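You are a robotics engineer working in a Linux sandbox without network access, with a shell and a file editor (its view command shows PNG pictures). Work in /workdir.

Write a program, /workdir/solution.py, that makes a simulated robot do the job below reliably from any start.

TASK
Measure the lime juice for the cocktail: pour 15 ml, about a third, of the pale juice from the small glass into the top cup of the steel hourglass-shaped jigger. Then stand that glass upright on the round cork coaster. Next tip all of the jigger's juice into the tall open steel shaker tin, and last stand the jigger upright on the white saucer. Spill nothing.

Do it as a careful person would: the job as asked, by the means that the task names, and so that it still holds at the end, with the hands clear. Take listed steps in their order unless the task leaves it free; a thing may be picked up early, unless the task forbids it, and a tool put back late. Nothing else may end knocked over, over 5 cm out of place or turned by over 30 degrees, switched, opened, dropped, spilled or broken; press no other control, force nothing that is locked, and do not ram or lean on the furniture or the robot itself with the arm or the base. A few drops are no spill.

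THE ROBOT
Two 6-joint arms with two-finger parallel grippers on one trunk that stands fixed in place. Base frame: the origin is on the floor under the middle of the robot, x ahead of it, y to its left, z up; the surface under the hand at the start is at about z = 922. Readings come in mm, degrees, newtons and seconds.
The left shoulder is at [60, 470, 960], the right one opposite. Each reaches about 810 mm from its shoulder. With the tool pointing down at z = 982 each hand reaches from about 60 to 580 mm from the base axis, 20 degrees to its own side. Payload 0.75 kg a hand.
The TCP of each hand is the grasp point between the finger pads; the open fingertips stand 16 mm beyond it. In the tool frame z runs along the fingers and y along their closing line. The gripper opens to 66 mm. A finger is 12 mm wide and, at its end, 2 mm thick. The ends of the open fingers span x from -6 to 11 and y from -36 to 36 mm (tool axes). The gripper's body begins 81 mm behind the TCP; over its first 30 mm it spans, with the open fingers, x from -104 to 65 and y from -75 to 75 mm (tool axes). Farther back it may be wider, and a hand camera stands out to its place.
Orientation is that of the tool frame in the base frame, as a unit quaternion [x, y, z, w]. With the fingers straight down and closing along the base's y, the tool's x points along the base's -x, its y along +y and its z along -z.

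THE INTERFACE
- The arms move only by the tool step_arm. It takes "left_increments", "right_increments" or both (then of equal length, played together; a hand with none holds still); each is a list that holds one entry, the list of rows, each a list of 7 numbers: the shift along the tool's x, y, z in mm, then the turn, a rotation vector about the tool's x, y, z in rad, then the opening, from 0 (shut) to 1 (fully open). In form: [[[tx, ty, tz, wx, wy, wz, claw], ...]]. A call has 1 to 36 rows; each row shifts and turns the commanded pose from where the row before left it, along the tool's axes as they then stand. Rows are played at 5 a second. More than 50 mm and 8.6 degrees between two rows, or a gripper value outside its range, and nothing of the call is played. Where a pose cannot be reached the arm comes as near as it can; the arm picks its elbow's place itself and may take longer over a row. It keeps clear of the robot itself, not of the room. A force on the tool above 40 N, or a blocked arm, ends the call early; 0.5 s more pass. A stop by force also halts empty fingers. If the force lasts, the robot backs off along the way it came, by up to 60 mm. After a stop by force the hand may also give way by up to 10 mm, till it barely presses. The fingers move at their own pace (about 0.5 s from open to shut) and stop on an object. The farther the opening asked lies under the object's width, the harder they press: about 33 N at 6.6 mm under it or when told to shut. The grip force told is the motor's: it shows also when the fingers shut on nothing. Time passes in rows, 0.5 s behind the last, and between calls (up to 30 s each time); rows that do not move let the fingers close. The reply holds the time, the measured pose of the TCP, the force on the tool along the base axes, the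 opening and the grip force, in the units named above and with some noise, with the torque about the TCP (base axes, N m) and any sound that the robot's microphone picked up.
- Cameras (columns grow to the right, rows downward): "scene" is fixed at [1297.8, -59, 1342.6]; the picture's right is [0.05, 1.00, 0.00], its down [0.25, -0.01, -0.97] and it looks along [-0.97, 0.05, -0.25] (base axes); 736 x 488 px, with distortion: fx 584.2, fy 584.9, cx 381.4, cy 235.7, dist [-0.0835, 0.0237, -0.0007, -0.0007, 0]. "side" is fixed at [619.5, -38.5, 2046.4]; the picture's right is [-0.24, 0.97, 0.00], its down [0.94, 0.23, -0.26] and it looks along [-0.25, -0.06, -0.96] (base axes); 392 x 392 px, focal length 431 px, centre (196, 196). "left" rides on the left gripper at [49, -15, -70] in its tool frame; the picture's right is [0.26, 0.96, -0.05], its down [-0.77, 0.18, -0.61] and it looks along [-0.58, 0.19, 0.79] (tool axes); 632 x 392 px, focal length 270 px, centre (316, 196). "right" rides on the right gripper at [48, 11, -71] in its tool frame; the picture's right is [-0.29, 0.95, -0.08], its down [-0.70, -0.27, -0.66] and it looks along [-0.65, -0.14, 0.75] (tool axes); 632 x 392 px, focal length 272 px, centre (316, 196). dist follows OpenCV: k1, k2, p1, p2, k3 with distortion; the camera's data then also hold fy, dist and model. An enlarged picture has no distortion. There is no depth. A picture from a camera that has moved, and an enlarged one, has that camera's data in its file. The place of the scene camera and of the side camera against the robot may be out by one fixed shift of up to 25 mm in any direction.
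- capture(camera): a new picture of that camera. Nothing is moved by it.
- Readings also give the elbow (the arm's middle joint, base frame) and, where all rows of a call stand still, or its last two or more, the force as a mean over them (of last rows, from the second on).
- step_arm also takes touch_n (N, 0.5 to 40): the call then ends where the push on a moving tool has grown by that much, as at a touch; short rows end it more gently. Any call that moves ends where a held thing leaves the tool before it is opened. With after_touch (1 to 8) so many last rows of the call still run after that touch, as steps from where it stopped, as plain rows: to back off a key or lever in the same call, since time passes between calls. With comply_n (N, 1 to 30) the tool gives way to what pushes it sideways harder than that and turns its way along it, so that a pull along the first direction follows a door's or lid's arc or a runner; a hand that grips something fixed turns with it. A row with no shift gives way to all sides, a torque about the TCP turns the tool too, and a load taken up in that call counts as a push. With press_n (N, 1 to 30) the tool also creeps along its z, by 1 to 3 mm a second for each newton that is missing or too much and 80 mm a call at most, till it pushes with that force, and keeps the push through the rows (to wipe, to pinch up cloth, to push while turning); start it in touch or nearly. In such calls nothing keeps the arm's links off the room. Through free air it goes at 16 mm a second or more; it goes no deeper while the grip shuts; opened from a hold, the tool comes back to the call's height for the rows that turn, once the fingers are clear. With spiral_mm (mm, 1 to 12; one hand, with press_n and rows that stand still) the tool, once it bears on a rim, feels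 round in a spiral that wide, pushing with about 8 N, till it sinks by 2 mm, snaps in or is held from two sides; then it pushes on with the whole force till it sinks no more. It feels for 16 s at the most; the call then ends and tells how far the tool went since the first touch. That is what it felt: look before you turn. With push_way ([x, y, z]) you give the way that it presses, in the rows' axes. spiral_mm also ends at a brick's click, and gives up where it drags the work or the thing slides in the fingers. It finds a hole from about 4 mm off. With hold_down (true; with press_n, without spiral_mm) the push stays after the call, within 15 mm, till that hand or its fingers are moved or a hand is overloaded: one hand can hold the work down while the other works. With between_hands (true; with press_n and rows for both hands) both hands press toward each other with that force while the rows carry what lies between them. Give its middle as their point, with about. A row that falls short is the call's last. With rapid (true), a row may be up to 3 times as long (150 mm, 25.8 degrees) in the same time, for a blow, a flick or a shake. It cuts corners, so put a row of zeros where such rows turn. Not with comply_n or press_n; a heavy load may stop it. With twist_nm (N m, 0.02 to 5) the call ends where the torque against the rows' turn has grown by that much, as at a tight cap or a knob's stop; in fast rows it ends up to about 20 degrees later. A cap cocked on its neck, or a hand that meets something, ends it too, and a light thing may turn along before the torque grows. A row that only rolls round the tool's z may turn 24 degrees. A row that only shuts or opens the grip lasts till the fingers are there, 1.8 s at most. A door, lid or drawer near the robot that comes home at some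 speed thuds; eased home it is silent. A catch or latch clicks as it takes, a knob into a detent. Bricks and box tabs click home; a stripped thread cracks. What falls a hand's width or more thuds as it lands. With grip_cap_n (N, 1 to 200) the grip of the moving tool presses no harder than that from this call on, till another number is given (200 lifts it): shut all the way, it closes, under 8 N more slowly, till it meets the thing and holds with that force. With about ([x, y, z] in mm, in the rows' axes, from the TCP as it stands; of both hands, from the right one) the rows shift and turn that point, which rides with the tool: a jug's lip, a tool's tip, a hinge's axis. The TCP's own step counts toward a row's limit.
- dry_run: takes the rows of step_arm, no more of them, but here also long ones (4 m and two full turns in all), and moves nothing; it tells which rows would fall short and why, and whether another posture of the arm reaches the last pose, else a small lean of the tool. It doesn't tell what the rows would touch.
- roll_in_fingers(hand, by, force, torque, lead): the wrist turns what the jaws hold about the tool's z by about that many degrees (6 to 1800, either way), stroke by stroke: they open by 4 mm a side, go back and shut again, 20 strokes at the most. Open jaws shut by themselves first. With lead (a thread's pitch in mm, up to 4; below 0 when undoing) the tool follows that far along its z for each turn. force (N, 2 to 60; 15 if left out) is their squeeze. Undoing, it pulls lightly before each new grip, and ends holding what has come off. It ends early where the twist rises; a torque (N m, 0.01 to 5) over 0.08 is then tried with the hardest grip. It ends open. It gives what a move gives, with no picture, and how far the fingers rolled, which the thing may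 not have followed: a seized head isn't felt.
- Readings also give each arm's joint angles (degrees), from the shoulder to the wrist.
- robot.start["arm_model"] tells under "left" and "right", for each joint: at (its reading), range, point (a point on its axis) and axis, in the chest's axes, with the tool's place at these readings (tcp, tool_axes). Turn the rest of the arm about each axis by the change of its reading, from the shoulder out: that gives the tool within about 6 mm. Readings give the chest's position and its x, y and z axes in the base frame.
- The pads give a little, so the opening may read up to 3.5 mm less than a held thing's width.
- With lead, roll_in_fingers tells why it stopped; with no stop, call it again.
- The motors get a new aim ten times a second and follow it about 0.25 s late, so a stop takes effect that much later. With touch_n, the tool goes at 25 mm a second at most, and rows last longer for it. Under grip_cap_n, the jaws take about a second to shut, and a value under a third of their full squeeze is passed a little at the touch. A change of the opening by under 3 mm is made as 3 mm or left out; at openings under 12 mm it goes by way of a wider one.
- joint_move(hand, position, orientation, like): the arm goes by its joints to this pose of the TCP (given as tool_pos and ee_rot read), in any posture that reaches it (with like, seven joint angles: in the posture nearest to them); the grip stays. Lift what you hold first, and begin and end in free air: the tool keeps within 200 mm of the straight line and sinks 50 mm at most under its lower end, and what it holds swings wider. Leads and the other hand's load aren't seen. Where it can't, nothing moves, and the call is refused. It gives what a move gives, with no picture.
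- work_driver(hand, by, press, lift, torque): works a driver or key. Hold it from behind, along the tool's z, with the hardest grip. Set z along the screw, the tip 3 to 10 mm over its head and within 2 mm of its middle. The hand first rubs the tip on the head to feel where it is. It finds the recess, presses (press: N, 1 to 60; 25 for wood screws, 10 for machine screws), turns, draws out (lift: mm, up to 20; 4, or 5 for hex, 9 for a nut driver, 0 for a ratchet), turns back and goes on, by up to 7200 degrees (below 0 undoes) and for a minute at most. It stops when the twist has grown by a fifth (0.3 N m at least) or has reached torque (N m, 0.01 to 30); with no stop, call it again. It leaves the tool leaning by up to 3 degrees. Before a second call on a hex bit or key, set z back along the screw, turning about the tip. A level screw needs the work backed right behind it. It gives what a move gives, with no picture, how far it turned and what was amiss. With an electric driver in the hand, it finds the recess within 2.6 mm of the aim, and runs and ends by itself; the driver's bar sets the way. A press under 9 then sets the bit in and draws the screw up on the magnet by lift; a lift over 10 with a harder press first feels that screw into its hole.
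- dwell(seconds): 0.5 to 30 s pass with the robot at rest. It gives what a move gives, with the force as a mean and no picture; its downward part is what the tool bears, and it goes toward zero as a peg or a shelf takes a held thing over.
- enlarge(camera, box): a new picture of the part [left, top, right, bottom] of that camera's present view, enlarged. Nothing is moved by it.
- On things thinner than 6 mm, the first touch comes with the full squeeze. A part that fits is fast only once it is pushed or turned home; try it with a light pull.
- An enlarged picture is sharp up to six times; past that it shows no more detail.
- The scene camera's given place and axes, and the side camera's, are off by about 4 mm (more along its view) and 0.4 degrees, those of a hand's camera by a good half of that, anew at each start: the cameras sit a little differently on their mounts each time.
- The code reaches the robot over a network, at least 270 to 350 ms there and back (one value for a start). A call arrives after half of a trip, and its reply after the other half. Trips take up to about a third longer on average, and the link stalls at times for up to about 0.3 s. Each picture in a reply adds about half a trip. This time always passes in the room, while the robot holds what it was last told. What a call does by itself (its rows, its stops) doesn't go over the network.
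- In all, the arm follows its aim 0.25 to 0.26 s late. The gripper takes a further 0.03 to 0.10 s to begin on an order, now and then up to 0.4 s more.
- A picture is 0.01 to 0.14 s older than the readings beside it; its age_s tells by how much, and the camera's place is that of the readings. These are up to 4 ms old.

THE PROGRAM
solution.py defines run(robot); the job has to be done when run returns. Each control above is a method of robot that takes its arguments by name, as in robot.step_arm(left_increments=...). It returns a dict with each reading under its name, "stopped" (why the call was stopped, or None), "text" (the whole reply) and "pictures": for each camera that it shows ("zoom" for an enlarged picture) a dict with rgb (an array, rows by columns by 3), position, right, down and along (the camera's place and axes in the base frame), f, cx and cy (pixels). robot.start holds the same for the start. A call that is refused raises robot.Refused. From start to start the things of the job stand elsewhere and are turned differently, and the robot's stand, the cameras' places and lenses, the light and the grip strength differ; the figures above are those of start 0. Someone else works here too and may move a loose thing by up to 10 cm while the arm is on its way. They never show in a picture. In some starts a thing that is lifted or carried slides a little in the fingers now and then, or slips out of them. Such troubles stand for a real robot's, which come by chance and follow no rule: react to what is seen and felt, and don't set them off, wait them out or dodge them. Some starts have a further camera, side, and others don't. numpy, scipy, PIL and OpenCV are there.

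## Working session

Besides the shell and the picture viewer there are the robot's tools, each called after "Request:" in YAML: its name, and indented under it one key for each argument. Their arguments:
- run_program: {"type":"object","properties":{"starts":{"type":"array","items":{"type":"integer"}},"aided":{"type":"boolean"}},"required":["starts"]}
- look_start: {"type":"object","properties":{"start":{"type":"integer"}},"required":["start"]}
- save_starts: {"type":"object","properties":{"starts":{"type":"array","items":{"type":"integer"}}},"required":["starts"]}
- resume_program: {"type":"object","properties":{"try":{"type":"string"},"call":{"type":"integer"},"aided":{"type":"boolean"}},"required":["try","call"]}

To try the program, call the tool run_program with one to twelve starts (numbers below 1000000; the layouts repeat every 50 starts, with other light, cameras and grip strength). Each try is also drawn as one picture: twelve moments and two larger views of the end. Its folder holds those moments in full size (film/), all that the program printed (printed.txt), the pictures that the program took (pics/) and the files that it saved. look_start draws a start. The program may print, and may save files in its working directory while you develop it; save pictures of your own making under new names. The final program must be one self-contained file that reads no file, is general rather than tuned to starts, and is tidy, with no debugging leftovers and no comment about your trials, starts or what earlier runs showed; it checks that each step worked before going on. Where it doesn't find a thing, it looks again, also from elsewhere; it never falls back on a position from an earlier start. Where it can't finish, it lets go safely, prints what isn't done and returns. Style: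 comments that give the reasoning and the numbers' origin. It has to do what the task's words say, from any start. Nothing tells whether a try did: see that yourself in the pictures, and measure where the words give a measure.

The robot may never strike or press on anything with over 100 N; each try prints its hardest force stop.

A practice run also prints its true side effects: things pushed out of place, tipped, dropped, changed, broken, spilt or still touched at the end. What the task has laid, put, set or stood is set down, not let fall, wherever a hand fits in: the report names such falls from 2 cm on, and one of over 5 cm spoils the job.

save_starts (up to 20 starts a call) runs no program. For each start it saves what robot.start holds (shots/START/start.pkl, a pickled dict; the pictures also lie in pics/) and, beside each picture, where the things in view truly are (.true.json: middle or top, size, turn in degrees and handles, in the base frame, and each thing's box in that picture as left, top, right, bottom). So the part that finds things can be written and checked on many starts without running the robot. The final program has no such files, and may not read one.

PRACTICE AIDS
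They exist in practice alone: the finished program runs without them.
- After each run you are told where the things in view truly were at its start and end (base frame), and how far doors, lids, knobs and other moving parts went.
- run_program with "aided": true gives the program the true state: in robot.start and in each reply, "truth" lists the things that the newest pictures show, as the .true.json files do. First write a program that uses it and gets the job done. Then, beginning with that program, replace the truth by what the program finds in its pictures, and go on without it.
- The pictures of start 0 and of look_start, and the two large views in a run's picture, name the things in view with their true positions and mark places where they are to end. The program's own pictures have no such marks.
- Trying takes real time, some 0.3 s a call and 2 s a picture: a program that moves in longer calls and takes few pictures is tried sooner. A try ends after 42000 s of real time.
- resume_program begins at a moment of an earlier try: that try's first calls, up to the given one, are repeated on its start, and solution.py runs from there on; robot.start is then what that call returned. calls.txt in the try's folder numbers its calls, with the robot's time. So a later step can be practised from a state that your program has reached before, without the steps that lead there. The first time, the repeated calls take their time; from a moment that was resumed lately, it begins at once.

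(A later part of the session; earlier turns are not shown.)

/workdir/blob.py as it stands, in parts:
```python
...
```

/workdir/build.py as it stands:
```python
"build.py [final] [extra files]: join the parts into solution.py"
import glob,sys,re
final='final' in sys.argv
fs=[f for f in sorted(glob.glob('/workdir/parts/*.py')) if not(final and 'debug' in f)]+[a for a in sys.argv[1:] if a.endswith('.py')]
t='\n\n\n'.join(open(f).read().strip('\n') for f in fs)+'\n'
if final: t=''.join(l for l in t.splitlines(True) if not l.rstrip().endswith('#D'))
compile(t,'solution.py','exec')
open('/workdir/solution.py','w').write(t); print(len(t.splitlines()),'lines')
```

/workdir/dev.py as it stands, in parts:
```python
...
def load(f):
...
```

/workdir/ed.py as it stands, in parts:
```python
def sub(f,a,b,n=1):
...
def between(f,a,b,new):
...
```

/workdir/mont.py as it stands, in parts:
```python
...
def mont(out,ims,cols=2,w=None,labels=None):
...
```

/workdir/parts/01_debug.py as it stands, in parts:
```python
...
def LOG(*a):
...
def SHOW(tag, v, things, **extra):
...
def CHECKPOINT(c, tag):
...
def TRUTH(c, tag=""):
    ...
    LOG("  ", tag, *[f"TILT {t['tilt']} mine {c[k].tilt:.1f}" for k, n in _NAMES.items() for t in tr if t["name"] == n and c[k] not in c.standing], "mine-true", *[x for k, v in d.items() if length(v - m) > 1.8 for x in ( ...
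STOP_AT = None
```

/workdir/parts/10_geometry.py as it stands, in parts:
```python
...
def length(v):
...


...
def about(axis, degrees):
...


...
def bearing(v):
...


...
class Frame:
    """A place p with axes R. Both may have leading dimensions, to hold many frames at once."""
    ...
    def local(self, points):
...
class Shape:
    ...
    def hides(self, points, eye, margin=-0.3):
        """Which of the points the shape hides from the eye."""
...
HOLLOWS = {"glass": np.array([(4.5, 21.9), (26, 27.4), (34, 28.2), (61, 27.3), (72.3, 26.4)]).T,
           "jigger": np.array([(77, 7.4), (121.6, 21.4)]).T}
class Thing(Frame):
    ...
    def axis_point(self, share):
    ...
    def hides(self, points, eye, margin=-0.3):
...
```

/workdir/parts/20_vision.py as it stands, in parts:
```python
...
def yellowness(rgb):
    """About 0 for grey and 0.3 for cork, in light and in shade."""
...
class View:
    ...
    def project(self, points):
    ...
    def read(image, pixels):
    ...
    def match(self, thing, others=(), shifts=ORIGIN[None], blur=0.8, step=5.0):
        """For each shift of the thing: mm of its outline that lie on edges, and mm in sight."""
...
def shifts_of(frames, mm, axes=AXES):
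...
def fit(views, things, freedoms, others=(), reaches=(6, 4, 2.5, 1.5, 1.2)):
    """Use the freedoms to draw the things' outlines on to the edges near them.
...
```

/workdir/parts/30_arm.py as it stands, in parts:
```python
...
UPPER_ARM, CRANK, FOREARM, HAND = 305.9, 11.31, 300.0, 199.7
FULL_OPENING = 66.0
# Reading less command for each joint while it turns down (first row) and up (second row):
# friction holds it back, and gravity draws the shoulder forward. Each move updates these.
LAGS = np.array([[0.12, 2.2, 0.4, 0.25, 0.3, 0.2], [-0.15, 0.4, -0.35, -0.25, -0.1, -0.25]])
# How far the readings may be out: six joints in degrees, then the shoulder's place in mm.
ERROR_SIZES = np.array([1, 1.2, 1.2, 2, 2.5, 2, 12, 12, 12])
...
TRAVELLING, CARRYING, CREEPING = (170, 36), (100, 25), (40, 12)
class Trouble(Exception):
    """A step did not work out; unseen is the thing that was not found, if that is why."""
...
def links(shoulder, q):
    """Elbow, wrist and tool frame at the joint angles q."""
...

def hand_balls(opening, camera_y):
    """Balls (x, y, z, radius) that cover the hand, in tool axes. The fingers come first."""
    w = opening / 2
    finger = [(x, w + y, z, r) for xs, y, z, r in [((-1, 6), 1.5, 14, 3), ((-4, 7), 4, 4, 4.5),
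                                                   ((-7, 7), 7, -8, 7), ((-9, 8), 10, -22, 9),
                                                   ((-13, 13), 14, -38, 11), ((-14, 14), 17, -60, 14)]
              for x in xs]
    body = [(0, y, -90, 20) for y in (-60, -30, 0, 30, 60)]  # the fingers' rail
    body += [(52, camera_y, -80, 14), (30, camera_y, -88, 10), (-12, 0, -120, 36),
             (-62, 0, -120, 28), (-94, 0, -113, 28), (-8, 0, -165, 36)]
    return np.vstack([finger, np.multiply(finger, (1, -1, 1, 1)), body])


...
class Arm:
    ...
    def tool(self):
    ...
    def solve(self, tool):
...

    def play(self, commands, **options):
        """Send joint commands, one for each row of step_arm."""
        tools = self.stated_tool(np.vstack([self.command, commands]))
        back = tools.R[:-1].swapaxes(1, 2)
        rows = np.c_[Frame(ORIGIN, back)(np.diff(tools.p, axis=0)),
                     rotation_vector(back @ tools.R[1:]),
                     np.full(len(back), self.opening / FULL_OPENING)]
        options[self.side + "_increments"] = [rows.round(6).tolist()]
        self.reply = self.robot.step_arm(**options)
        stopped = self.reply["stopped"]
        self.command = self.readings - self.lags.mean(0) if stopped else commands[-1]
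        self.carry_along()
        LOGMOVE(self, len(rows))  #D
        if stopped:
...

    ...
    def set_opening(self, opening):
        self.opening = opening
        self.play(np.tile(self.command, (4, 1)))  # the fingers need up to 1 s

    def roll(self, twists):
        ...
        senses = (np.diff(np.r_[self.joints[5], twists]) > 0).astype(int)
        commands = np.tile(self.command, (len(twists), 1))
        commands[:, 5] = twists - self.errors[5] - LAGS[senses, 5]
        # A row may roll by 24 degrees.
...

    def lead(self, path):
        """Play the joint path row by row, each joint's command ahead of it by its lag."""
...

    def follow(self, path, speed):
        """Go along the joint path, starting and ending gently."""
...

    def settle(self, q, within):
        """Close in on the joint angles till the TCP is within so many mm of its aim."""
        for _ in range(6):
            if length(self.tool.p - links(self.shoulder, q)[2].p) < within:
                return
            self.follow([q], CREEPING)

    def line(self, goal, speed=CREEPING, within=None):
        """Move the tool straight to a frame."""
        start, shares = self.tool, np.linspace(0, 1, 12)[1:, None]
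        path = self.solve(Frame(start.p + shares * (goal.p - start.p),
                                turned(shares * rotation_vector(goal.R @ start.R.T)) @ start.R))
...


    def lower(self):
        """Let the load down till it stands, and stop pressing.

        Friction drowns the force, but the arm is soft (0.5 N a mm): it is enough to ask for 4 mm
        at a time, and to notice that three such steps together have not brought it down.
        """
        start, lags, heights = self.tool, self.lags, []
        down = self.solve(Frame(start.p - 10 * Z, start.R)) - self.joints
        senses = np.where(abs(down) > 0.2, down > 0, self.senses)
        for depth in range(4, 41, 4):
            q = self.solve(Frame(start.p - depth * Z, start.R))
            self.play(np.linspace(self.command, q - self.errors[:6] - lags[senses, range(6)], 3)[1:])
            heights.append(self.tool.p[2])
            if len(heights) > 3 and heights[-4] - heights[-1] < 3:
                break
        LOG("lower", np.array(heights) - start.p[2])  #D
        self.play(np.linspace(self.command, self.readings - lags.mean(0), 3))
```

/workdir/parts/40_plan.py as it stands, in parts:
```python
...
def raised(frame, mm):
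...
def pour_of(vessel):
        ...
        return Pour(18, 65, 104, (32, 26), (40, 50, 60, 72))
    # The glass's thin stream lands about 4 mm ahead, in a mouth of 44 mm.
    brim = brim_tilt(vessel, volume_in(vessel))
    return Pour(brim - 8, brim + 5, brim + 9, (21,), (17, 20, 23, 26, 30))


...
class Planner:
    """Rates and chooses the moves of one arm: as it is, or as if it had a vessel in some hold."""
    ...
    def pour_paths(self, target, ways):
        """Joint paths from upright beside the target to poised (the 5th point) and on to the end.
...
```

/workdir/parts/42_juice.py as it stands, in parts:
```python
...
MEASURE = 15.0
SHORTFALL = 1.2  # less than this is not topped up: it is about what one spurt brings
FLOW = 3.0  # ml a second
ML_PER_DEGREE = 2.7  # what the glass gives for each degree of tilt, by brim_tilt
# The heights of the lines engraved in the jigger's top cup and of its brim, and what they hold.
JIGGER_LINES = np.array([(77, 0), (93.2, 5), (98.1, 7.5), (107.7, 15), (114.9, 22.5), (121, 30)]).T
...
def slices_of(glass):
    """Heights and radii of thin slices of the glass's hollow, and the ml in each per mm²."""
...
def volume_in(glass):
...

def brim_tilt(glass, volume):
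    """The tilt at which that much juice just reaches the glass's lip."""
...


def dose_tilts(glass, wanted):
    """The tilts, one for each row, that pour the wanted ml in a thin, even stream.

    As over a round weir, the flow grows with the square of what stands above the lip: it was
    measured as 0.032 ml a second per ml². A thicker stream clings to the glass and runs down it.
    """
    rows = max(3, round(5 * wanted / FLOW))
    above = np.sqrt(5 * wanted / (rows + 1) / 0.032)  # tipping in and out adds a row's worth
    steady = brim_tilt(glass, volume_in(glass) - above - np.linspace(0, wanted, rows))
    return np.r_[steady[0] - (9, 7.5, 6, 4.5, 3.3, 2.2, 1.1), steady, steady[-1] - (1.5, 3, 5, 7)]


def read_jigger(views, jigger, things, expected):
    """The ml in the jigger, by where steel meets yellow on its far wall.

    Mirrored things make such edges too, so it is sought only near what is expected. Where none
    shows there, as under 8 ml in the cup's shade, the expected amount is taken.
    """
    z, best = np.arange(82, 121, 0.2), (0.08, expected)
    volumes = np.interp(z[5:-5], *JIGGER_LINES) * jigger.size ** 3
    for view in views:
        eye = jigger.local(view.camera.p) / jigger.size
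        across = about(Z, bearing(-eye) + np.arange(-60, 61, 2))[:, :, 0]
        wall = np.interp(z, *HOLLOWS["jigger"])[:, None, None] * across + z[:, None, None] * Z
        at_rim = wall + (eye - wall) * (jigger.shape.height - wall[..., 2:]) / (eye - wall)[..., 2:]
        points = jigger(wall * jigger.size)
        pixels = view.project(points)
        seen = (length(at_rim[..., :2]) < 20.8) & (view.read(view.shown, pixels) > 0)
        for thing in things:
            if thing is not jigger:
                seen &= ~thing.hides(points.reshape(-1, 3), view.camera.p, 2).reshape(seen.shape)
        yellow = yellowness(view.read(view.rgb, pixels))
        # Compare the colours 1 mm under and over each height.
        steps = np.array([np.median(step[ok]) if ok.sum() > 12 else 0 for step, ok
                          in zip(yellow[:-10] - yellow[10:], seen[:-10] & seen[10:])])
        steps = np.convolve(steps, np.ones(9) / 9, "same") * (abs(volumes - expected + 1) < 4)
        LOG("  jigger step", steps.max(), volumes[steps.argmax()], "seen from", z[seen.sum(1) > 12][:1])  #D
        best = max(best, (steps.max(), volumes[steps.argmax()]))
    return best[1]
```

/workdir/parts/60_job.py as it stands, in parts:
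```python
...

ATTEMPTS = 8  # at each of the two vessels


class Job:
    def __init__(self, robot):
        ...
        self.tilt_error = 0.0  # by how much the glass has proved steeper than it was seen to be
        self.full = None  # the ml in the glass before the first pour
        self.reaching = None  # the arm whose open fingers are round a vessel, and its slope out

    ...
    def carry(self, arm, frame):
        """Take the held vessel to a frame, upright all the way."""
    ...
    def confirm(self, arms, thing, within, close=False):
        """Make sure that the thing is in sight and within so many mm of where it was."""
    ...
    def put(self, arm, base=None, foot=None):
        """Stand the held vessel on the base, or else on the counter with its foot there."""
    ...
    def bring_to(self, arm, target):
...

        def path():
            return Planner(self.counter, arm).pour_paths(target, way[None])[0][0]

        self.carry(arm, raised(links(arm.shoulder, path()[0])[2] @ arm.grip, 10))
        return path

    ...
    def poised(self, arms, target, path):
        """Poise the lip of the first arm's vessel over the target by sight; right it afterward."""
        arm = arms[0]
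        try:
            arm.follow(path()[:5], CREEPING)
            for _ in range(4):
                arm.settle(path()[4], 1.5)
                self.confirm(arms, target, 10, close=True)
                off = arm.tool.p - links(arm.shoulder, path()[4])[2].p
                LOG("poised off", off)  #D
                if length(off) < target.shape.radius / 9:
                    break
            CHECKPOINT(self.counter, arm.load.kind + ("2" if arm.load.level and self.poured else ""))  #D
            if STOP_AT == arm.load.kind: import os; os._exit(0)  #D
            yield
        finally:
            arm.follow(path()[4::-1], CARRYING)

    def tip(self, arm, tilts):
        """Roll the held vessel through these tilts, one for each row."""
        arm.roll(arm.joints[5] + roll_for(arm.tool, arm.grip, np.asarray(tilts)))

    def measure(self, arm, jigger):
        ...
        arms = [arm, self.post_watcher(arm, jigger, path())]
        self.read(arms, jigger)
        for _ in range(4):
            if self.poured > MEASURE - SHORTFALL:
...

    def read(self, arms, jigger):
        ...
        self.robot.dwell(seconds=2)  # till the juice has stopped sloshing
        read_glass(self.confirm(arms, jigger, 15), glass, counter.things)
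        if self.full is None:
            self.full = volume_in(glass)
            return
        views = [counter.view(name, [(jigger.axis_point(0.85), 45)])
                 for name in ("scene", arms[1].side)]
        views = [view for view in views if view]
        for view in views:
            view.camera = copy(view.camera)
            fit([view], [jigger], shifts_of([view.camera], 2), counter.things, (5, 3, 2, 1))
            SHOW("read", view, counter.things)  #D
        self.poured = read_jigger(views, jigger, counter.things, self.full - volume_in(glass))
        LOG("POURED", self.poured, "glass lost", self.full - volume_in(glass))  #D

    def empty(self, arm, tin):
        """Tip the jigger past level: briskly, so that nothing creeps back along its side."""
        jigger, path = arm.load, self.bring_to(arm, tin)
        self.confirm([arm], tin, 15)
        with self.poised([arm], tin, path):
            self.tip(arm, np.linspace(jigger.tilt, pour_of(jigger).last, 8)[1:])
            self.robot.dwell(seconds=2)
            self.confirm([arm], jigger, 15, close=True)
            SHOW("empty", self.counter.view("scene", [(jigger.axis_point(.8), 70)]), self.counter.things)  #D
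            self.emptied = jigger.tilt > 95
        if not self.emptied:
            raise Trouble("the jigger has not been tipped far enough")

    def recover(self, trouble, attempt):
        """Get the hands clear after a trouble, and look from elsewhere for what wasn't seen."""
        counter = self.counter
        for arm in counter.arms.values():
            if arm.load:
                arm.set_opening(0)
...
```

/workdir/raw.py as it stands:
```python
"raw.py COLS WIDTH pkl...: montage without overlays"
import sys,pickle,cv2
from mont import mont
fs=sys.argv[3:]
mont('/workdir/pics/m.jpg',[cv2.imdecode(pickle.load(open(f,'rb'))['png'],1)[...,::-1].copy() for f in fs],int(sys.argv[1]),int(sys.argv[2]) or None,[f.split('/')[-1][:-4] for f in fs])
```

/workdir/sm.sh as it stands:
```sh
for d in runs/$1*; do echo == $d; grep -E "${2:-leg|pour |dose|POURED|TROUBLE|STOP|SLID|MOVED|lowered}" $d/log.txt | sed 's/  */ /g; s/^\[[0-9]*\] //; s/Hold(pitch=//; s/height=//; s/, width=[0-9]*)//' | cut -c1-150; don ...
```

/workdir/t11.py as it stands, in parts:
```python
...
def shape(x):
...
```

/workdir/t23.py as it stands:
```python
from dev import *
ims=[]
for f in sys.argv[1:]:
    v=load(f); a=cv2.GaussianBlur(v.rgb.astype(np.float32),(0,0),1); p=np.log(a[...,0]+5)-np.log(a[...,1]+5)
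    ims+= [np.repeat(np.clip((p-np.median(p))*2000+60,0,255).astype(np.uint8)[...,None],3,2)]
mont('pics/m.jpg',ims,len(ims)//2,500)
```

Request:
resume_program:
  try: "025_start53"
  call: 71

```text
start 53: the program ran to its end; ended at 196 s after 24 calls; force stops 0; side effects: lime glass is still touched; picture: runs/031_start53/film.png
truly, at the start (base frame, mm): lime juice glass middle [424.0, -60.0, 961.0], turned -9.0 degrees; jigger middle [523.0, 49.0, 986.0], turned -18.0 degrees; coaster top [439.0, 176.0, 931.0], turned 81.0 degrees; shaker tin middle [616.0, -202.0, 1008.0], turned -134.0 degrees; salt saucer top [654.0, 25.0, 932.0], turned 75.0 degrees; garnish board middle [395.0, 466.0, 949.0], turned 98.0 degrees; egg middle [446.0, 456.0, 961.0], turned -37.0 degrees; terracotta dish middle [519.0, 427.0, 961.0], turned 96.0 degrees; bottle cap middle [407.0, 295.0, 937.0], turned 73.0 degrees; lime wheel middle [498.0, 588.0, 943.0], turned 121.0 degrees; orange liqueur bottle middle [492.0, -274.0, 1034.0], turned 149.0 degrees; lime middle [425.0, 699.0, 949.0], turned 125.0 degrees; mezcal bottle middle [597.0, -358.0, 1100.0], turned 177.0 degrees; bottle pourer middle [597.0, -358.0, 1298.0], turned 177.0 degrees; cutting board middle [560.0, 500.0, 933.0], turned 97.0 degrees; martini glass middle [548.0, 277.0, 1008.0], turned 90.0 degrees
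truly, at the end (base frame, mm): lime juice glass middle [417.0, -2.0, 1178.0], turned 7.0 degrees; jigger middle [523.0, 49.0, 986.0], turned -18.0 degrees; coaster top [439.0, 176.0, 931.0], turned 81.0 degrees; shaker tin middle [616.0, -202.0, 1008.0], turned -134.0 degrees; salt saucer top [654.0, 25.0, 932.0], turned 75.0 degrees; orange liqueur bottle middle [492.0, -274.0, 1034.0], turned 149.0 degrees; mezcal bottle middle [597.0, -358.0, 1100.0], turned 177.0 degrees; bottle pourer middle [597.0, -358.0, 1298.0], turned 177.0 degrees; saucer middle [654.0, 25.0, 935.0], turned 75.0 degrees; coaster middle [439.0, 176.0, 928.0], turned 81.0 degrees; shaker cap middle [659.0, 171.0, 1011.0], turned 123.0 degrees; martini glass middle [548.0, 277.0, 1008.0], turned 90.0 degrees; shaker strainer top middle [659.0, 169.0, 963.0], turned 125.0 degrees; bottle cap middle [407.0, 295.0, 937.0], turned 73.0 degrees; martini glass middle [663.0, 313.0, 1008.0], turned -89.0 degrees
off [ 0.2 -0.6 -1.8] brim 59.0 9.9 22
after [-0.  -0.4 -1.3]
jigger 15.1 lost 17.1
```

```bash
cd /workdir && python3 mkexp4.py '[50,-50,21,20]' '[-6,-3,1,5,8.5,11,12,10,6,1,-3]'
```

```text
1782 lines
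```

Request:
resume_program:
  try: "025_start53"
  call: 71

```text
start 53: the program ran to its end; ended at 186 s after 20 calls; force stops 0; side effects: lime glass is still touched; picture: runs/032_start53/film.png
truly, at the start (base frame, mm): lime juice glass middle [424.0, -60.0, 961.0], turned -9.0 degrees; jigger middle [523.0, 49.0, 986.0], turned -18.0 degrees; coaster top [439.0, 176.0, 931.0], turned 81.0 degrees; shaker tin middle [616.0, -202.0, 1008.0], turned -134.0 degrees; salt saucer top [654.0, 25.0, 932.0], turned 75.0 degrees; garnish board middle [395.0, 466.0, 949.0], turned 98.0 degrees; egg middle [446.0, 456.0, 961.0], turned -37.0 degrees; terracotta dish middle [519.0, 427.0, 961.0], turned 96.0 degrees; bottle cap middle [407.0, 295.0, 937.0], turned 73.0 degrees; lime wheel middle [498.0, 588.0, 943.0], turned 121.0 degrees; orange liqueur bottle middle [492.0, -274.0, 1034.0], turned 149.0 degrees; lime middle [425.0, 699.0, 949.0], turned 125.0 degrees; mezcal bottle middle [597.0, -358.0, 1100.0], turned 177.0 degrees; bottle pourer middle [597.0, -358.0, 1298.0], turned 177.0 degrees; cutting board middle [560.0, 500.0, 933.0], turned 97.0 degrees; martini glass middle [548.0, 277.0, 1008.0], turned 90.0 degrees
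truly, at the end (base frame, mm): lime juice glass middle [418.0, -3.0, 1166.0], turned 7.0 degrees; jigger middle [522.0, 47.0, 986.0], turned -18.0 degrees; coaster top [439.0, 176.0, 931.0], turned 81.0 degrees; shaker tin middle [616.0, -202.0, 1008.0], turned -134.0 degrees; salt saucer top [654.0, 25.0, 932.0], turned 75.0 degrees; orange liqueur bottle middle [492.0, -274.0, 1034.0], turned 149.0 degrees; mezcal bottle middle [597.0, -358.0, 1100.0], turned 177.0 degrees; bottle pourer middle [597.0, -358.0, 1298.0], turned 177.0 degrees; coaster middle [439.0, 176.0, 928.0], turned 81.0 degrees; saucer middle [654.0, 25.0, 935.0], turned 75.0 degrees; shaker cap middle [659.0, 171.0, 1011.0], turned 123.0 degrees; martini glass middle [548.0, 277.0, 1008.0], turned 90.0 degrees; shaker strainer top middle [659.0, 169.0, 963.0], turned 125.0 degrees; bottle cap middle [407.0, 295.0, 937.0], turned 73.0 degrees; martini glass middle [663.0, 313.0, 1008.0], turned -89.0 degrees
off [1.4 1.6 1.2] brim 59.0 12.0 11
after [1.2 1.1 0. ]
jigger 16.1 lost 19.6
```

```bash
cd /workdir && sed -i 's/ims,3,600/ims,len(ims)\/\/2,500/' t23.py && python3 t23.py runs/03[012]*/v012_wet.pkl runs/03[012]*/v013_wet.pkl; cp pics/m.jpg pics/n.jpg; python3 raw.py 3 400 runs/03[012]*/v*flow.pkl runs/03[012]*/v011_read.pkl
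```

```text
(no output)
```

View /workdir/pics/n.jpg

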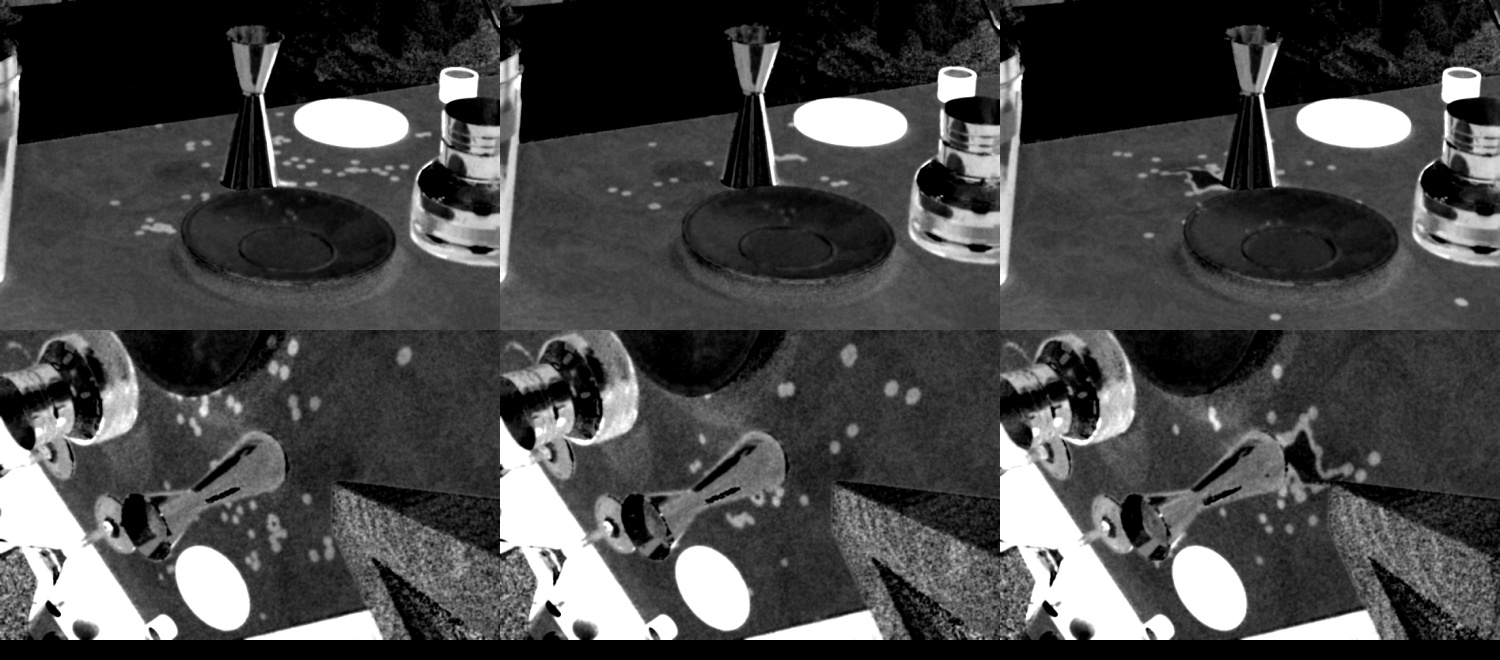

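View /workdir/pics/m.jpg

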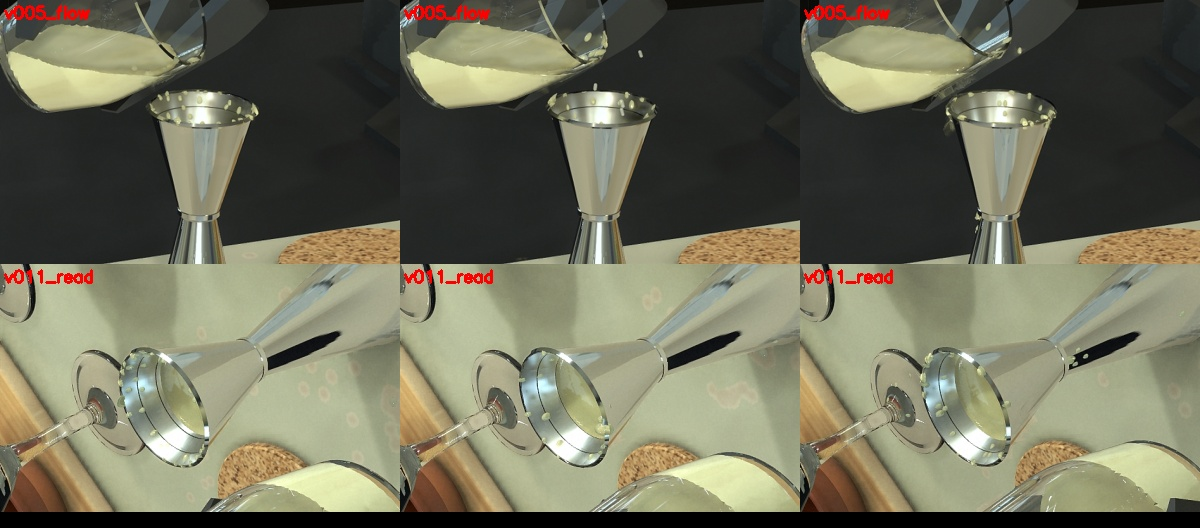

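```bash
cd /workdir && cat > t24.py <<'EOF'
from dev import *
import re
np.set_printoptions(precision=2)
for d in sorted(glob.glob('runs/02[35]*')):
  for side in 'lr':
    R=[]
    for l in open(d+'/moves.txt'):
        m=re.match(r't(\d+) (.) n(\d+) tcp \[(.*?)\] q \[(.*?)\] lag \[(.*?)\].* w (\S+)',l)
        if m and m[2]==side: R.append(np.r_[int(m[3]),np.array(m[5].split(),float),np.array(m[6].split(),float),float(m[7])])
    R=np.array(R)
    if len(R)<30: continue
    n,q,lag=R[1:,0],R[1:,1:7],R[1:,7:13]; dq=np.diff(R[:,1:7],axis=0)
    s=lambda a:np.sin(np.radians(a)); out=[]
    for j in range(6):
        k=abs(dq[:,j])>=3; A=[np.ones(len(q)),-np.sign(dq[:,j])]
        if j==1: A+=[s(q[:,1]+11)]
        A=np.array(A).T[k]; y=lag[k,j]
        x=least_squares(lambda x:A@x-y,np.zeros(A.shape[1]),loss='cauchy',f_scale=.2).x
        out.append(f"{x} ±{np.percentile(abs(A@x-y),68):.2f}")
    print(d[5:],side,*out)
EOF
python3 t24.py
```

```text
023_start1 l [-0.07  0.2 ] ±0.10 [0.33 0.15 0.69] ±0.37 [-0.    0.31] ±0.39 [0.07 0.32] ±0.25 [0.07 0.06] ±0.40 [0.01 0.15] ±0.25
023_start3 l [-0.07  0.04] ±0.10 [0.65 1.22 2.17] ±0.25 [-0.02  0.33] ±0.30 [0.12 0.02] ±0.09 [0.28 0.23] ±0.29 [-0.14  0.29] ±0.54
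025_start51 l [-0.09  0.33] ±0.14 [0.56 1.14 1.83] ±0.30 [0.2  0.27] ±0.43 [-0.06  0.43] ±0.14 [0.17 0.36] ±0.27 [-0.02  0.34] ±0.22
025_start51 r [-0.01  0.24] ±0.19 [0.61 1.08 1.84] ±0.10 [-0.    0.43] ±0.34 [0.07 0.29] ±0.42 [0.2  0.07] ±0.25 [-0.11  0.02] ±0.64
025_start53 l [0.08 0.08] ±0.16 [0.19 1.31 2.45] ±0.07 [0.16 0.42] ±0.25 [-0.22  0.09] ±0.38 [0.11 0.09] ±0.12 [0.08 0.25] ±0.45
025_start53 r [-0.07  0.09] ±0.12 [0.66 1.24 1.71] ±0.20 [-0.28  0.35] ±0.23 [0.33 0.28] ±0.89 [0.26 0.01] ±0.40 [-0.22  0.07] ±0.79
025_start68 r [-0.06  0.14] ±0.17 [ 0.81  0.14 -0.41] ±0.44 [0.02 0.47] ±0.28 [-0.12  0.01] ±0.50 [0.03 0.17] ±0.16 [-0.1  0.1] ±0.53
```

```bash
cd /workdir && python3 - <<'EOF'
from ed import *
f='parts/30_arm.py'
print(open('ed.py').read())
EOF
ls runs/*/v*_read.pkl | wc -l; python3 -c "import matplotlib; print(matplotlib.__version__)"
```

```text
def sub(f,a,b,n=1):
    f='/workdir/parts/'+f if '/' not in f else f
    t=open(f).read(); assert t.count(a)==n,(f,a,t.count(a)); open(f,'w').write(t.replace(a,b))
def between(f,a,b,new):
    f='/workdir/parts/'+f; t=open(f).read(); i=t.index(a); j=t.index(b,i) if b else len(t); open(f,'w').write(t[:i]+new+t[j:])

60Traceback (most recent call last):
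  File "<string>", line 1, in <module>
    import matplotlib; print(matplotlib.__version__)
    ^^^^^^^^^^^^^^^^^
ModuleNotFoundError: No module named 'matplotlib'
```

```bash
cd /workdir && cat > t25.py <<'EOF'
"t25.py RUNS: unrolled far wall of the jigger in each read view"
from dev import *
ims=[];tags=[]
for r in sys.argv[1:]:
  for f in sorted(glob.glob(f'runs/{r}*/v*_read.pkl')):
    view=load(f); jigger=view.D['jigger']; z=np.arange(82,121,.2)
    if length(view.camera.p-jigger.p)>600: continue
    c=view.project(jigger.axis_point(.93)); s=view.f/length(view.camera.p-jigger.axis_point(.93))*27
    M=np.array([[s/110,0,c[0]-s],[0,s/110,c[1]-s]]); ims.append(cv2.warpAffine(view.rgb[...,::-1],M,(220,220),flags=cv2.WARP_INVERSE_MAP|1)); tags.append(f[5:8])
mont('pics/m.jpg',ims,8,220,tags)
EOF
python3 t25.py 01 02 03
```

```text
(no output)
```

View /workdir/pics/m.jpg

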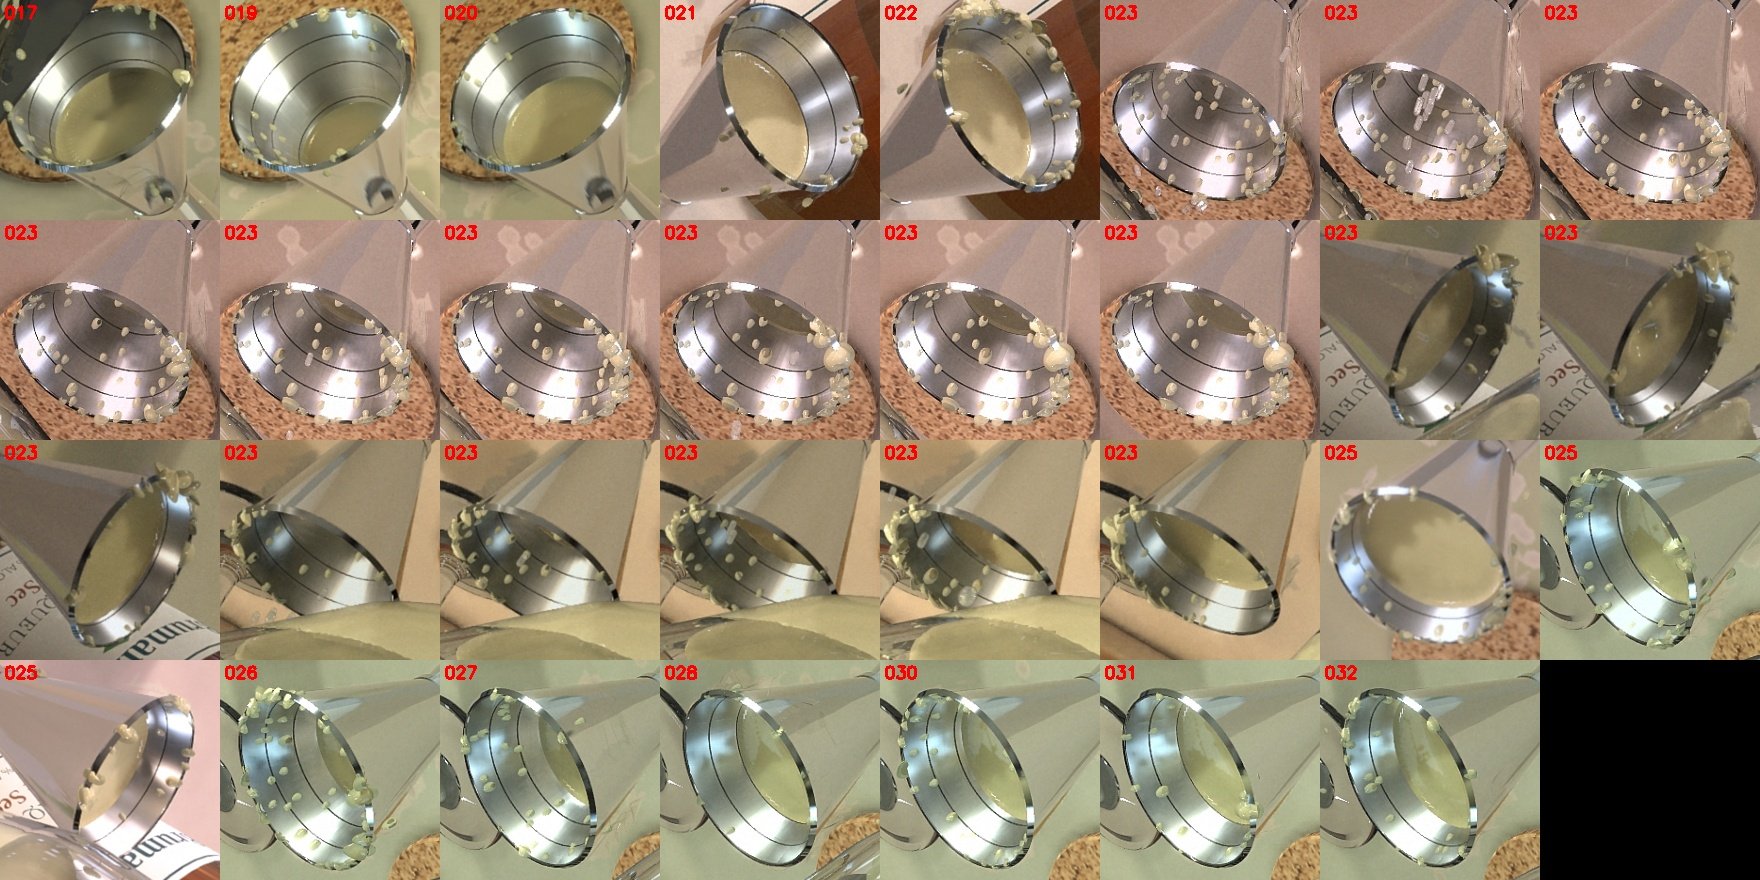

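```bash
cd /workdir && cat > t26.py <<'EOF'
from dev import *
def curve(view,jigger,things):
    z = np.arange(82, 121, 0.2)
    volumes = np.interp(z[5:-5], *JIGGER_LINES) * jigger.size ** 3
    eye = jigger.local(view.camera.p) / jigger.size
    across = about(Z, bearing(-eye) + np.arange(-60, 61, 2))[:, :, 0]
    wall = np.interp(z, *HOLLOWS["jigger"])[:, None, None] * across + z[:, None, None] * Z
    at_rim = wall + (eye - wall) * (jigger.shape.height - wall[..., 2:]) / (eye - wall)[..., 2:]
    points = jigger(wall * jigger.size)
    pixels = view.project(points)
    seen = (length(at_rim[..., :2]) < 20.8) & (view.read(view.shown, pixels) > 0)
    for thing in things:
        if thing is not jigger:
            seen &= ~thing.hides(points.reshape(-1, 3), view.camera.p, 2).reshape(seen.shape)
    yellow = yellowness(view.read(view.rgb, pixels))
    steps = np.array([np.median(step[ok]) if ok.sum() > 12 else 0 for step, ok
                      in zip(yellow[:-10] - yellow[10:], seen[:-10] & seen[10:])])
    return volumes,np.convolve(steps, np.ones(9) / 9, "same"),steps!=0
for r in sys.argv[1:]:
  for f in sorted(glob.glob(f'runs/{r}*/v*_read.pkl')):
    v=load(f); vol,s,ok=curve(v,v.D['jigger'],v.things); i=s.argmax(); s2=np.where(abs(np.arange(len(s))-i)>14,s,-1); j=s2.argmax()
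    far=length(v.camera.p-v.D['jigger'].p)>600
    print(f[5:17] if far else '  |', f"from {vol[ok][:1].sum():4.1f}: {vol[i]:4.1f} ({s[i]:.2f}) {vol[j]:4.1f} ({s2[j]:.2f})", '' if far else 'size %.3f'%v.D['jigger'].size,end='' if far else '\n')
EOF
python3 t26.py 017 019 02 03
```

```text
017_start22/ from  0.0:  1.9 (0.00)  2.8 (0.00) 017_start22/ from  9.4: 13.3 (0.21) 16.8 (0.01)   | from  2.7: 14.6 (0.17) 18.2 (0.02) size 1.000
019_start22/ from  1.9: 17.0 (0.04)  5.2 (0.03) 019_start22/ from  9.4: 15.5 (0.01) 23.1 (0.00)   | from  2.7:  7.0 (0.11)  9.3 (0.03) size 1.000
020_start22/ from  1.9: 24.3 (0.05) 20.9 (0.03) 020_start22/ from  9.4: 11.9 (0.26) 15.5 (0.01)   | from  2.7: 12.4 (0.18)  6.2 (0.02) size 1.000
021_start23/ from  1.9: 18.7 (0.06) 21.9 (0.04) 021_start23/ from 11.7: 15.3 (0.21) 12.6 (0.01)   | from  5.8: 15.6 (0.21) 23.5 (0.01) size 1.005
022_start23/ from  1.9: 20.4 (0.05) 24.0 (0.04) 022_start23/ from 11.7: 16.2 (0.21) 13.3 (0.01)   | from  5.8: 16.2 (0.22) 24.7 (0.01) size 1.005
  | from  5.0: 19.1 (0.03) 16.0 (0.02) size 0.994
  | from  5.0: 17.7 (0.02)  9.0 (0.01) size 0.994
023_start1/v from  0.0:  1.8 (0.00)  2.7 (0.00)   | from  5.0:  5.6 (0.02) 18.9 (0.02) size 0.994
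  | from  5.0:  5.7 (0.03) 16.7 (0.02) size 0.994
023_start1/v from  0.0:  1.8 (0.00)  2.7 (0.00)   | from  5.0:  6.4 (0.11) 16.4 (0.02) size 0.994
  | from  5.0:  6.9 (0.10) 16.9 (0.02) size 0.994
023_start1/v from  0.0:  1.8 (0.00)  2.7 (0.00)   | from  5.0:  8.0 (0.10) 17.3 (0.03) size 0.994
  | from  5.0:  8.2 (0.10) 17.1 (0.03) size 0.994
023_start1/v from  0.0:  1.8 (0.00)  2.7 (0.00)   | from  5.0:  8.2 (0.11) 17.9 (0.02) size 0.994
023_start1/v from  0.0:  1.8 (0.00)  2.7 (0.00)   | from 10.4: 17.9 (0.15) 11.4 (0.02) size 1.006
  | from 10.4: 20.3 (0.17) 14.3 (0.01) size 1.006
023_start18/ from 11.5: 20.3 (0.15) 16.5 (0.02)   | from 10.4: 21.8 (0.25) 17.1 (0.01) size 1.006
023_start18/ from 11.5: 22.0 (0.24) 16.0 (0.02)   | from 10.7: 11.6 (0.02) 15.3 (0.02) size 0.999
  | from 10.7: 11.3 (0.03) 16.5 (0.02) size 0.999
023_start3/v from 14.7: 15.9 (0.03) 23.3 (0.00)   | from 10.7: 12.4 (0.17) 15.3 (0.02) size 0.999
  | from 10.7: 13.9 (0.18) 16.7 (0.02) size 0.999
023_start3/v from 14.7: 15.5 (0.19) 22.8 (0.01)   | from 10.7: 17.5 (0.19) 14.1 (0.03) size 0.999
023_start3/v from 14.7: 17.7 (0.20) 23.0 (0.01) 025_start51/ from 18.3: 19.7 (0.14) 22.9 (0.00)   | from  3.6: 19.5 (0.20) 16.4 (0.02) size 0.993
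025_start53/ from 17.3: 24.8 (0.01) 17.5 (0.00)   | from  7.4: 14.3 (0.17) 18.0 (0.03) size 0.999
025_start68/ from 13.4: 17.9 (0.18) 14.5 (0.02)   | from 12.0: 17.6 (0.20) 22.9 (0.01) size 0.997
026_start53/ from 17.3: 18.2 (0.14) 23.3 (0.00)   | from  7.2: 11.0 (0.12) 17.5 (0.03) size 0.999
027_start53/ from 17.3: 23.3 (0.01) 16.9 (0.00)   | from  7.4: 10.5 (0.13) 18.2 (0.02) size 0.999
028_start53/ from 17.3: 23.3 (0.01) 17.1 (0.00)   | from  7.3: 15.1 (0.17) 18.2 (0.02) size 0.999
030_start53/ from 17.3: 23.3 (0.00) 17.3 (0.00)   | from  7.3: 13.9 (0.15) 17.3 (0.03) size 0.999
031_start53/ from 17.3: 24.8 (0.01) 20.5 (0.00)   | from  7.3: 15.1 (0.19)  7.9 (0.06) size 0.999
032_start53/ from 17.3: 16.9 (0.02) 24.8 (0.01)   | from  7.2: 16.1 (0.19)  8.2 (0.08) size 0.999
```

```bash
cd /workdir && grep -h "glass level" runs/02[35]*/log.txt | cut -c1-80 | tr '\n' ';'; python3 - <<'EOF'
from ed import *
f='30_arm.py'
between(f,"# Reading less command for each joint","# How far the readings may be out",'''# Reading less command for each joint while it turns down (first row) and up (second row), as
# friction holds it back. Each long move updates these.
LAGS = np.array([[0.12, 1.7, 0.38, 0.25, 0.3, 0.2], [-0.15, -0.7, -0.35, -0.2, 0, -0.25]])
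''')
sub(f,'''def hand_balls(''','''def sag(q):
    """How far gravity draws the joints from their commands: only the shoulder gives much."""
    return np.array([0, 2 * np.sin(np.radians(q[1] + CRANK)), 0, 0, 0, 0])


def hand_balls(''')
sub(f,"self.command = self.readings - self.lags.mean(0) if stopped else commands[-1]","self.command = self.command_for(self.joints) if stopped else commands[-1]")
sub(f,'''    def play(self, commands, **options):''','''    def command_for(self, q, senses=None):
        """The command that brings the joints to q as they turn in these senses, or rests there."""
        lags = self.lags.mean(0) if senses is None else self.lags[senses, range(6)]
        return q - self.errors[:6] - sag(q) - lags

    def resting(self, rows):
        """Commands to stay put. A shoulder that is left straining may later slip by 5 mm."""
        commands = np.tile(self.command, (rows, 1))
        commands[:, 1] = self.command_for(self.joints)[1]
        return commands

    def play(self, commands):''')
sub(f,'''        options[self.side + "_increments"] = [rows.round(6).tolist()]
        self.reply = self.robot.step_arm(**options)
''','''        self.reply = self.robot.step_arm(**{self.side + "_increments": [rows.round(6).tolist()]})
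''')
sub(f,"self.play(np.tile(self.command, (4, 1)))","self.play(self.resting(4))")
sub(f,"commands = np.tile(self.command, (len(twists), 1))","commands = self.resting(len(twists))")
between(f,"    def lead(self, path):","    def follow(",'''    def lead(self, path, learn_from=2):
        """Play the joint path row by row, each joint's command ahead of it by its lag.

        Lags are learnt from turns of so many degrees: in a short one a joint may stick.
        """
        commands, last = [], self.joints
        telling = abs(path[-1] - last) > learn_from
        for q in path:
            turning = abs(q - last) > 0.08  # readings come in tenths of a degree
            self.senses = np.where(turning, q > last, self.senses)
            last = np.where(turning, q, last)
            commands.append(self.command_for(q, self.senses))
        self.play(np.array(commands + commands[-1:]))
        self.lags[self.senses, range(6)] += 0.6 * telling * (self.joints - path[-1])
        self.lags = np.clip(self.lags, LAGS - 1.5, LAGS + 1.5)  # more than that is no friction

''')
between(f,"    def settle(","    def line(",'''    def settle(self, q, within):
        """Close in on the joint angles till the TCP is within so many mm of its aim."""
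        lags = self.lags.copy()
        for _ in range(7):
            miss = length(self.tool.p - links(self.shoulder, q)[2].p)
            if miss < within:
                break
            self.lead(np.linspace(self.joints, q, int(miss / 6) + 4)[1:], learn_from=0)
        self.lags = lags

''')
between(f,"\n\n    def lower(self):",None,'''
    def lower(self):
        """Let the load down till it stands, and stop pressing.

        Friction drowns the force, but the arm is soft (0.5 N a mm): it is enough to ask for 4 mm
        at a time, and to notice that three such steps together have not brought it down.
        """
        start, heights = self.tool, []
        down = self.solve(Frame(start.p - 10 * Z, start.R)) - self.joints
        senses = np.where(abs(down) > 0.2, down > 0, self.senses)
        for depth in range(4, 41, 4):
            q = self.solve(Frame(start.p - depth * Z, start.R))
            self.play(np.linspace(self.command, self.command_for(q, senses), 3)[1:])
            heights.append(self.tool.p[2])
            if len(heights) > 3 and heights[-4] - heights[-1] < 3:
                break
        LOG("lower", np.array(heights) - start.p[2])  #D
        self.play(np.linspace(self.command, self.command_for(self.joints), 3))
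''')
EOF
```

```text
[41] glass level 29.40 ml 53.81 peak 201.23 size 101.17;[51] glass level 30.60 ml 56.92 peak 134.41 size 101.17;[42] glass level 30.80 ml 58.03 peak 151.93 size 101.51;[52] glass level 31.00 ml 58.55 peak 132.45 size 101.51;[41] glass level 31.40 ml 59.97 peak 214.60 size 101.73;[48] glass level 31.20 ml 59.45 peak 158.28 size 101.73;[57] glass level 23.60 ml 39.81 peak 74.58 size 101.73;[38] glass level 29.80 ml 52.13 peak 166.19 size 100.98;[52] glass level 30.20 ml 53.13 peak 156.23 size 100.98;[57] glass level 30.20 ml 53.13 peak 136.05 size 100.98;[61] glass level 21.00 ml 31.17 peak 102.17 size 100.98;[38] glass level 31.00 ml 58.03 peak 185.05 size 102.71;[48] glass level 31.60 ml 59.62 peak 152.65 size 102.71;[52] glass level 31.60 ml 59.62 peak 156.07 size 102.71;[57] glass level 10.00 ml 9.86 peak 0.00 size 102.71;[39] glass level 30.60 ml 56.60 peak 177.64 size 102.48;[50] glass level 30.60 ml 56.60 peak 142.13 size 102.48;[55] glass level 30.40 ml 56.07 peak 141.80 size 102.48;[61] glass level 23.00 ml 37.30 peak 80.93 size 102.48;
```

```bash
cd /workdir && python3 - <<'EOF'
from ed import *
f='42_juice.py'
between(f,"SHORTFALL =","# The heights of the lines",'''FIRST_POUR = 11.0  # it may be out by 4 ml, as 1.5 degrees of tilt make that much
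SHORTFALL = 1.0  # less than this is not topped up: no spurt is that small
FLOW = 7.0  # ml a second: a trickle sprays off the lip, and a gush clings to the glass's side
ML_PER_DEGREE = 2.3  # what a degree more of tilt adds to the first pour, by dose_tilts's law
''')
between(f,"def dose_tilts(",None,'''def dose_tilts(glass, wanted):
    """The tilts, one for each row, that pour the wanted ml in an even stream.

    As over a round weir, the flow grows with the square of what stands above the lip. It was
    measured as 0.032 ml a second per ml², setting in 0.8 degrees early.
    """
    rows = max(2, round(5 * wanted / FLOW))
    above = np.sqrt(5 * wanted / (rows + 1) / 0.032)  # tipping in and out adds a row's worth
    steady = brim_tilt(glass, volume_in(glass) - above - np.linspace(0, wanted, rows)) - 0.8
    return np.r_[steady[0] - (9, 7.5, 6, 4.5, 3.3, 2.2, 1.1), steady, steady[-1] - (1.5, 3, 5, 7, 9)]


def colour_steps(view, jigger, things, z):
    """At each height, how much yellower the jigger's far wall is 1 mm lower than 1 mm higher."""
    eye = jigger.local(view.camera.p) / jigger.size
    across = about(Z, bearing(-eye) + np.arange(-60, 61, 2))[:, :, 0]
    z = np.r_[z - 1, z + 1][:, None, None]
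    wall = np.interp(z, *HOLLOWS["jigger"]) * across + z * Z
    at_rim = wall + (eye - wall) * (jigger.shape.height - z) / (eye[2] - z)
    points = jigger(wall * jigger.size)
    pixels = view.project(points)
    seen = (length(at_rim[..., :2]) < 20.8) & (view.read(view.shown, pixels) > 0)
    for thing in things:
        if thing is not jigger:
            seen &= ~thing.hides(points.reshape(-1, 3), view.camera.p, 2).reshape(seen.shape)
    under, over = np.split(np.ma.array(yellowness(view.read(view.rgb, pixels)), mask=~seen), 2)
    return np.ma.masked_where((under - over).count(1) < 12, np.ma.median(under - over, 1))


def read_jigger(views, jigger, things):
    """The ml in the jigger, by where steel meets yellow on its far wall.

    The juice makes a step of 0.1 to 0.25 there, and things mirrored in the steel up to 0.05. If
    it lies lower than the views reach, the guess is high, so that topping up can't overfill.
    """
    z = np.arange(88, 120, 0.2)
    volumes = np.interp(z, *JIGGER_LINES) * jigger.size ** 3
    steps = np.ma.mean(np.ma.stack([colour_steps(view, jigger, things, z) for view in views]), 0)
    least = volumes[~np.ma.getmaskarray(steps)].min(initial=np.inf)
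    steps = np.convolve(steps.filled(0), np.ones(9) / 9, "same")
    LOG("  jigger step", steps.max(), volumes[steps.argmax()], "seen from", least)  #D
    if steps.max() > 0.07:
        return volumes[steps.argmax()]
    if least > MEASURE - 2:
        raise Trouble("no camera sees deep enough into the jigger")
    return least - 0.5
''')
sub(f,'''def brim_tilt(''','''def drain(glass, ml):
    """Lower the glass's level by what has been poured from it."""
    z, r, scale = slices_of(glass)
    glass.level = np.interp(volume_in(glass) - ml, np.cumsum(np.pi * r ** 2) * scale, z)


def brim_tilt(''')
sub('40_plan.py','''    # The glass's thin stream lands about 4 mm ahead, in a mouth of 44 mm.
''','''    # The glass's stream falls nearly straight, into a mouth of 44 mm. With its lip 13 mm over the
    # middle of that, its side would touch the rim.
''')
sub('40_plan.py',"(21,), (17, 20, 23, 26, 30))","(21,), (19, 21, 23, 26, 30))")
f='60_job.py'
sub(f,"        self.full = None  # the ml in the glass before the first pour\n","")
sub(f,'''        def path():
            return Planner(self.counter, arm).pour_paths(target, way[None])[0][0]

        self.carry(arm, raised(links(arm.shoulder, path()[0])[2] @ arm.grip, 10))
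''','''        def path(higher=0):
            return Planner(self.counter, arm).pour_paths(target, way + [[0, 0, 0, higher]])[0][0]

        self.carry(arm, links(arm.shoulder, path(HEADROOM)[0])[2] @ arm.grip)
''')
sub(f,'''ATTEMPTS = 8  # at each of the two vessels
''','''ATTEMPTS = 8  # at each of the two vessels
HEADROOM = 13  # a vessel is leant and righted this much higher than it pours: a moving arm strays
''')
between(f,"        arm = arms[0]\n        try:","    def tip(",'''        arm = arms[0]
        try:
            arm.follow(path(HEADROOM)[:5], CREEPING)
            self.confirm(arms, target, 10, close=True)
            for _ in range(4):
                arm.settle(path()[4], 1.5)
                self.confirm(arms, target, 10, close=True)
                off = arm.tool.p - links(arm.shoulder, path()[4])[2].p
                LOG("poised off", off)  #D
                if length(off) < target.shape.radius / 8:
                    break
            CHECKPOINT(self.counter, arm.load.kind + ("2" if arm.load.level and self.poured else ""))  #D
            yield
        finally:
            arm.follow(path(HEADROOM)[4:5], CREEPING)
            arm.follow(path(HEADROOM)[3::-1], CARRYING)

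''')
between(f,"        self.read(arms, jigger)\n        for _ in range(4):","    def empty(",'''        self.confirm(arms, jigger, 15)
        for _ in range(5):
            aim = MEASURE if self.poured else FIRST_POUR
            with self.poised(arms, jigger, path):
                tilts = dose_tilts(glass, aim - self.poured) - self.tilt_error
                LOG("dose", aim - self.poured, "from", glass.tilt, tilts[[0, 7, -6]])  #D
                self.tip(arm, tilts)
                LOG("after off", arm.tool.p - links(arm.shoulder, path()[4])[2].p)  #D
                SHOW("flow", self.counter.view("scene", [(jigger.axis_point(1.05), 55)]), self.counter.things); TRUTH(self.counter)  #D
            before, self.poured = self.poured, aim  # this stands if the jigger can't be read
            self.poured = max(self.read(arms, jigger), before + (aim - before) / 4)
            LOG("POURED", self.poured, "aim", aim)  #D
            SHOW("wet", self.counter.view("scene", [(jigger.axis_point(.1), 130)]), [])  #D
            drain(glass, self.poured - before)
            if self.poured > MEASURE - SHORTFALL:
                return
            self.tilt_error += (self.poured - aim) / ML_PER_DEGREE
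        raise Trouble("the jigger doesn't fill")

    def read(self, arms, jigger):
        """The ml in the jigger, from close views by the scene camera and the watching hand."""
        self.confirm(arms, jigger, 100)
        views = [self.counter.view(name, [(jigger.axis_point(0.85), 45)])
                 for name in ("scene", arms[1].side)]
        views = [view for view in views if view]
        for view in views:
            view.camera = copy(view.camera)
            fit([view], [jigger], shifts_of([view.camera], 2), self.counter.things, (5, 3, 2, 1))
            SHOW("read", view, self.counter.things)  #D
        return read_jigger(views, jigger, self.counter.things)

''')
sub('01_debug.py',"STOP_AT = None\n","")
EOF
sed -i 's/leg|pour |dose|/leg|pour |dose|after off|/' sm.sh; python3 build.py
```

```text
1797 lines
```

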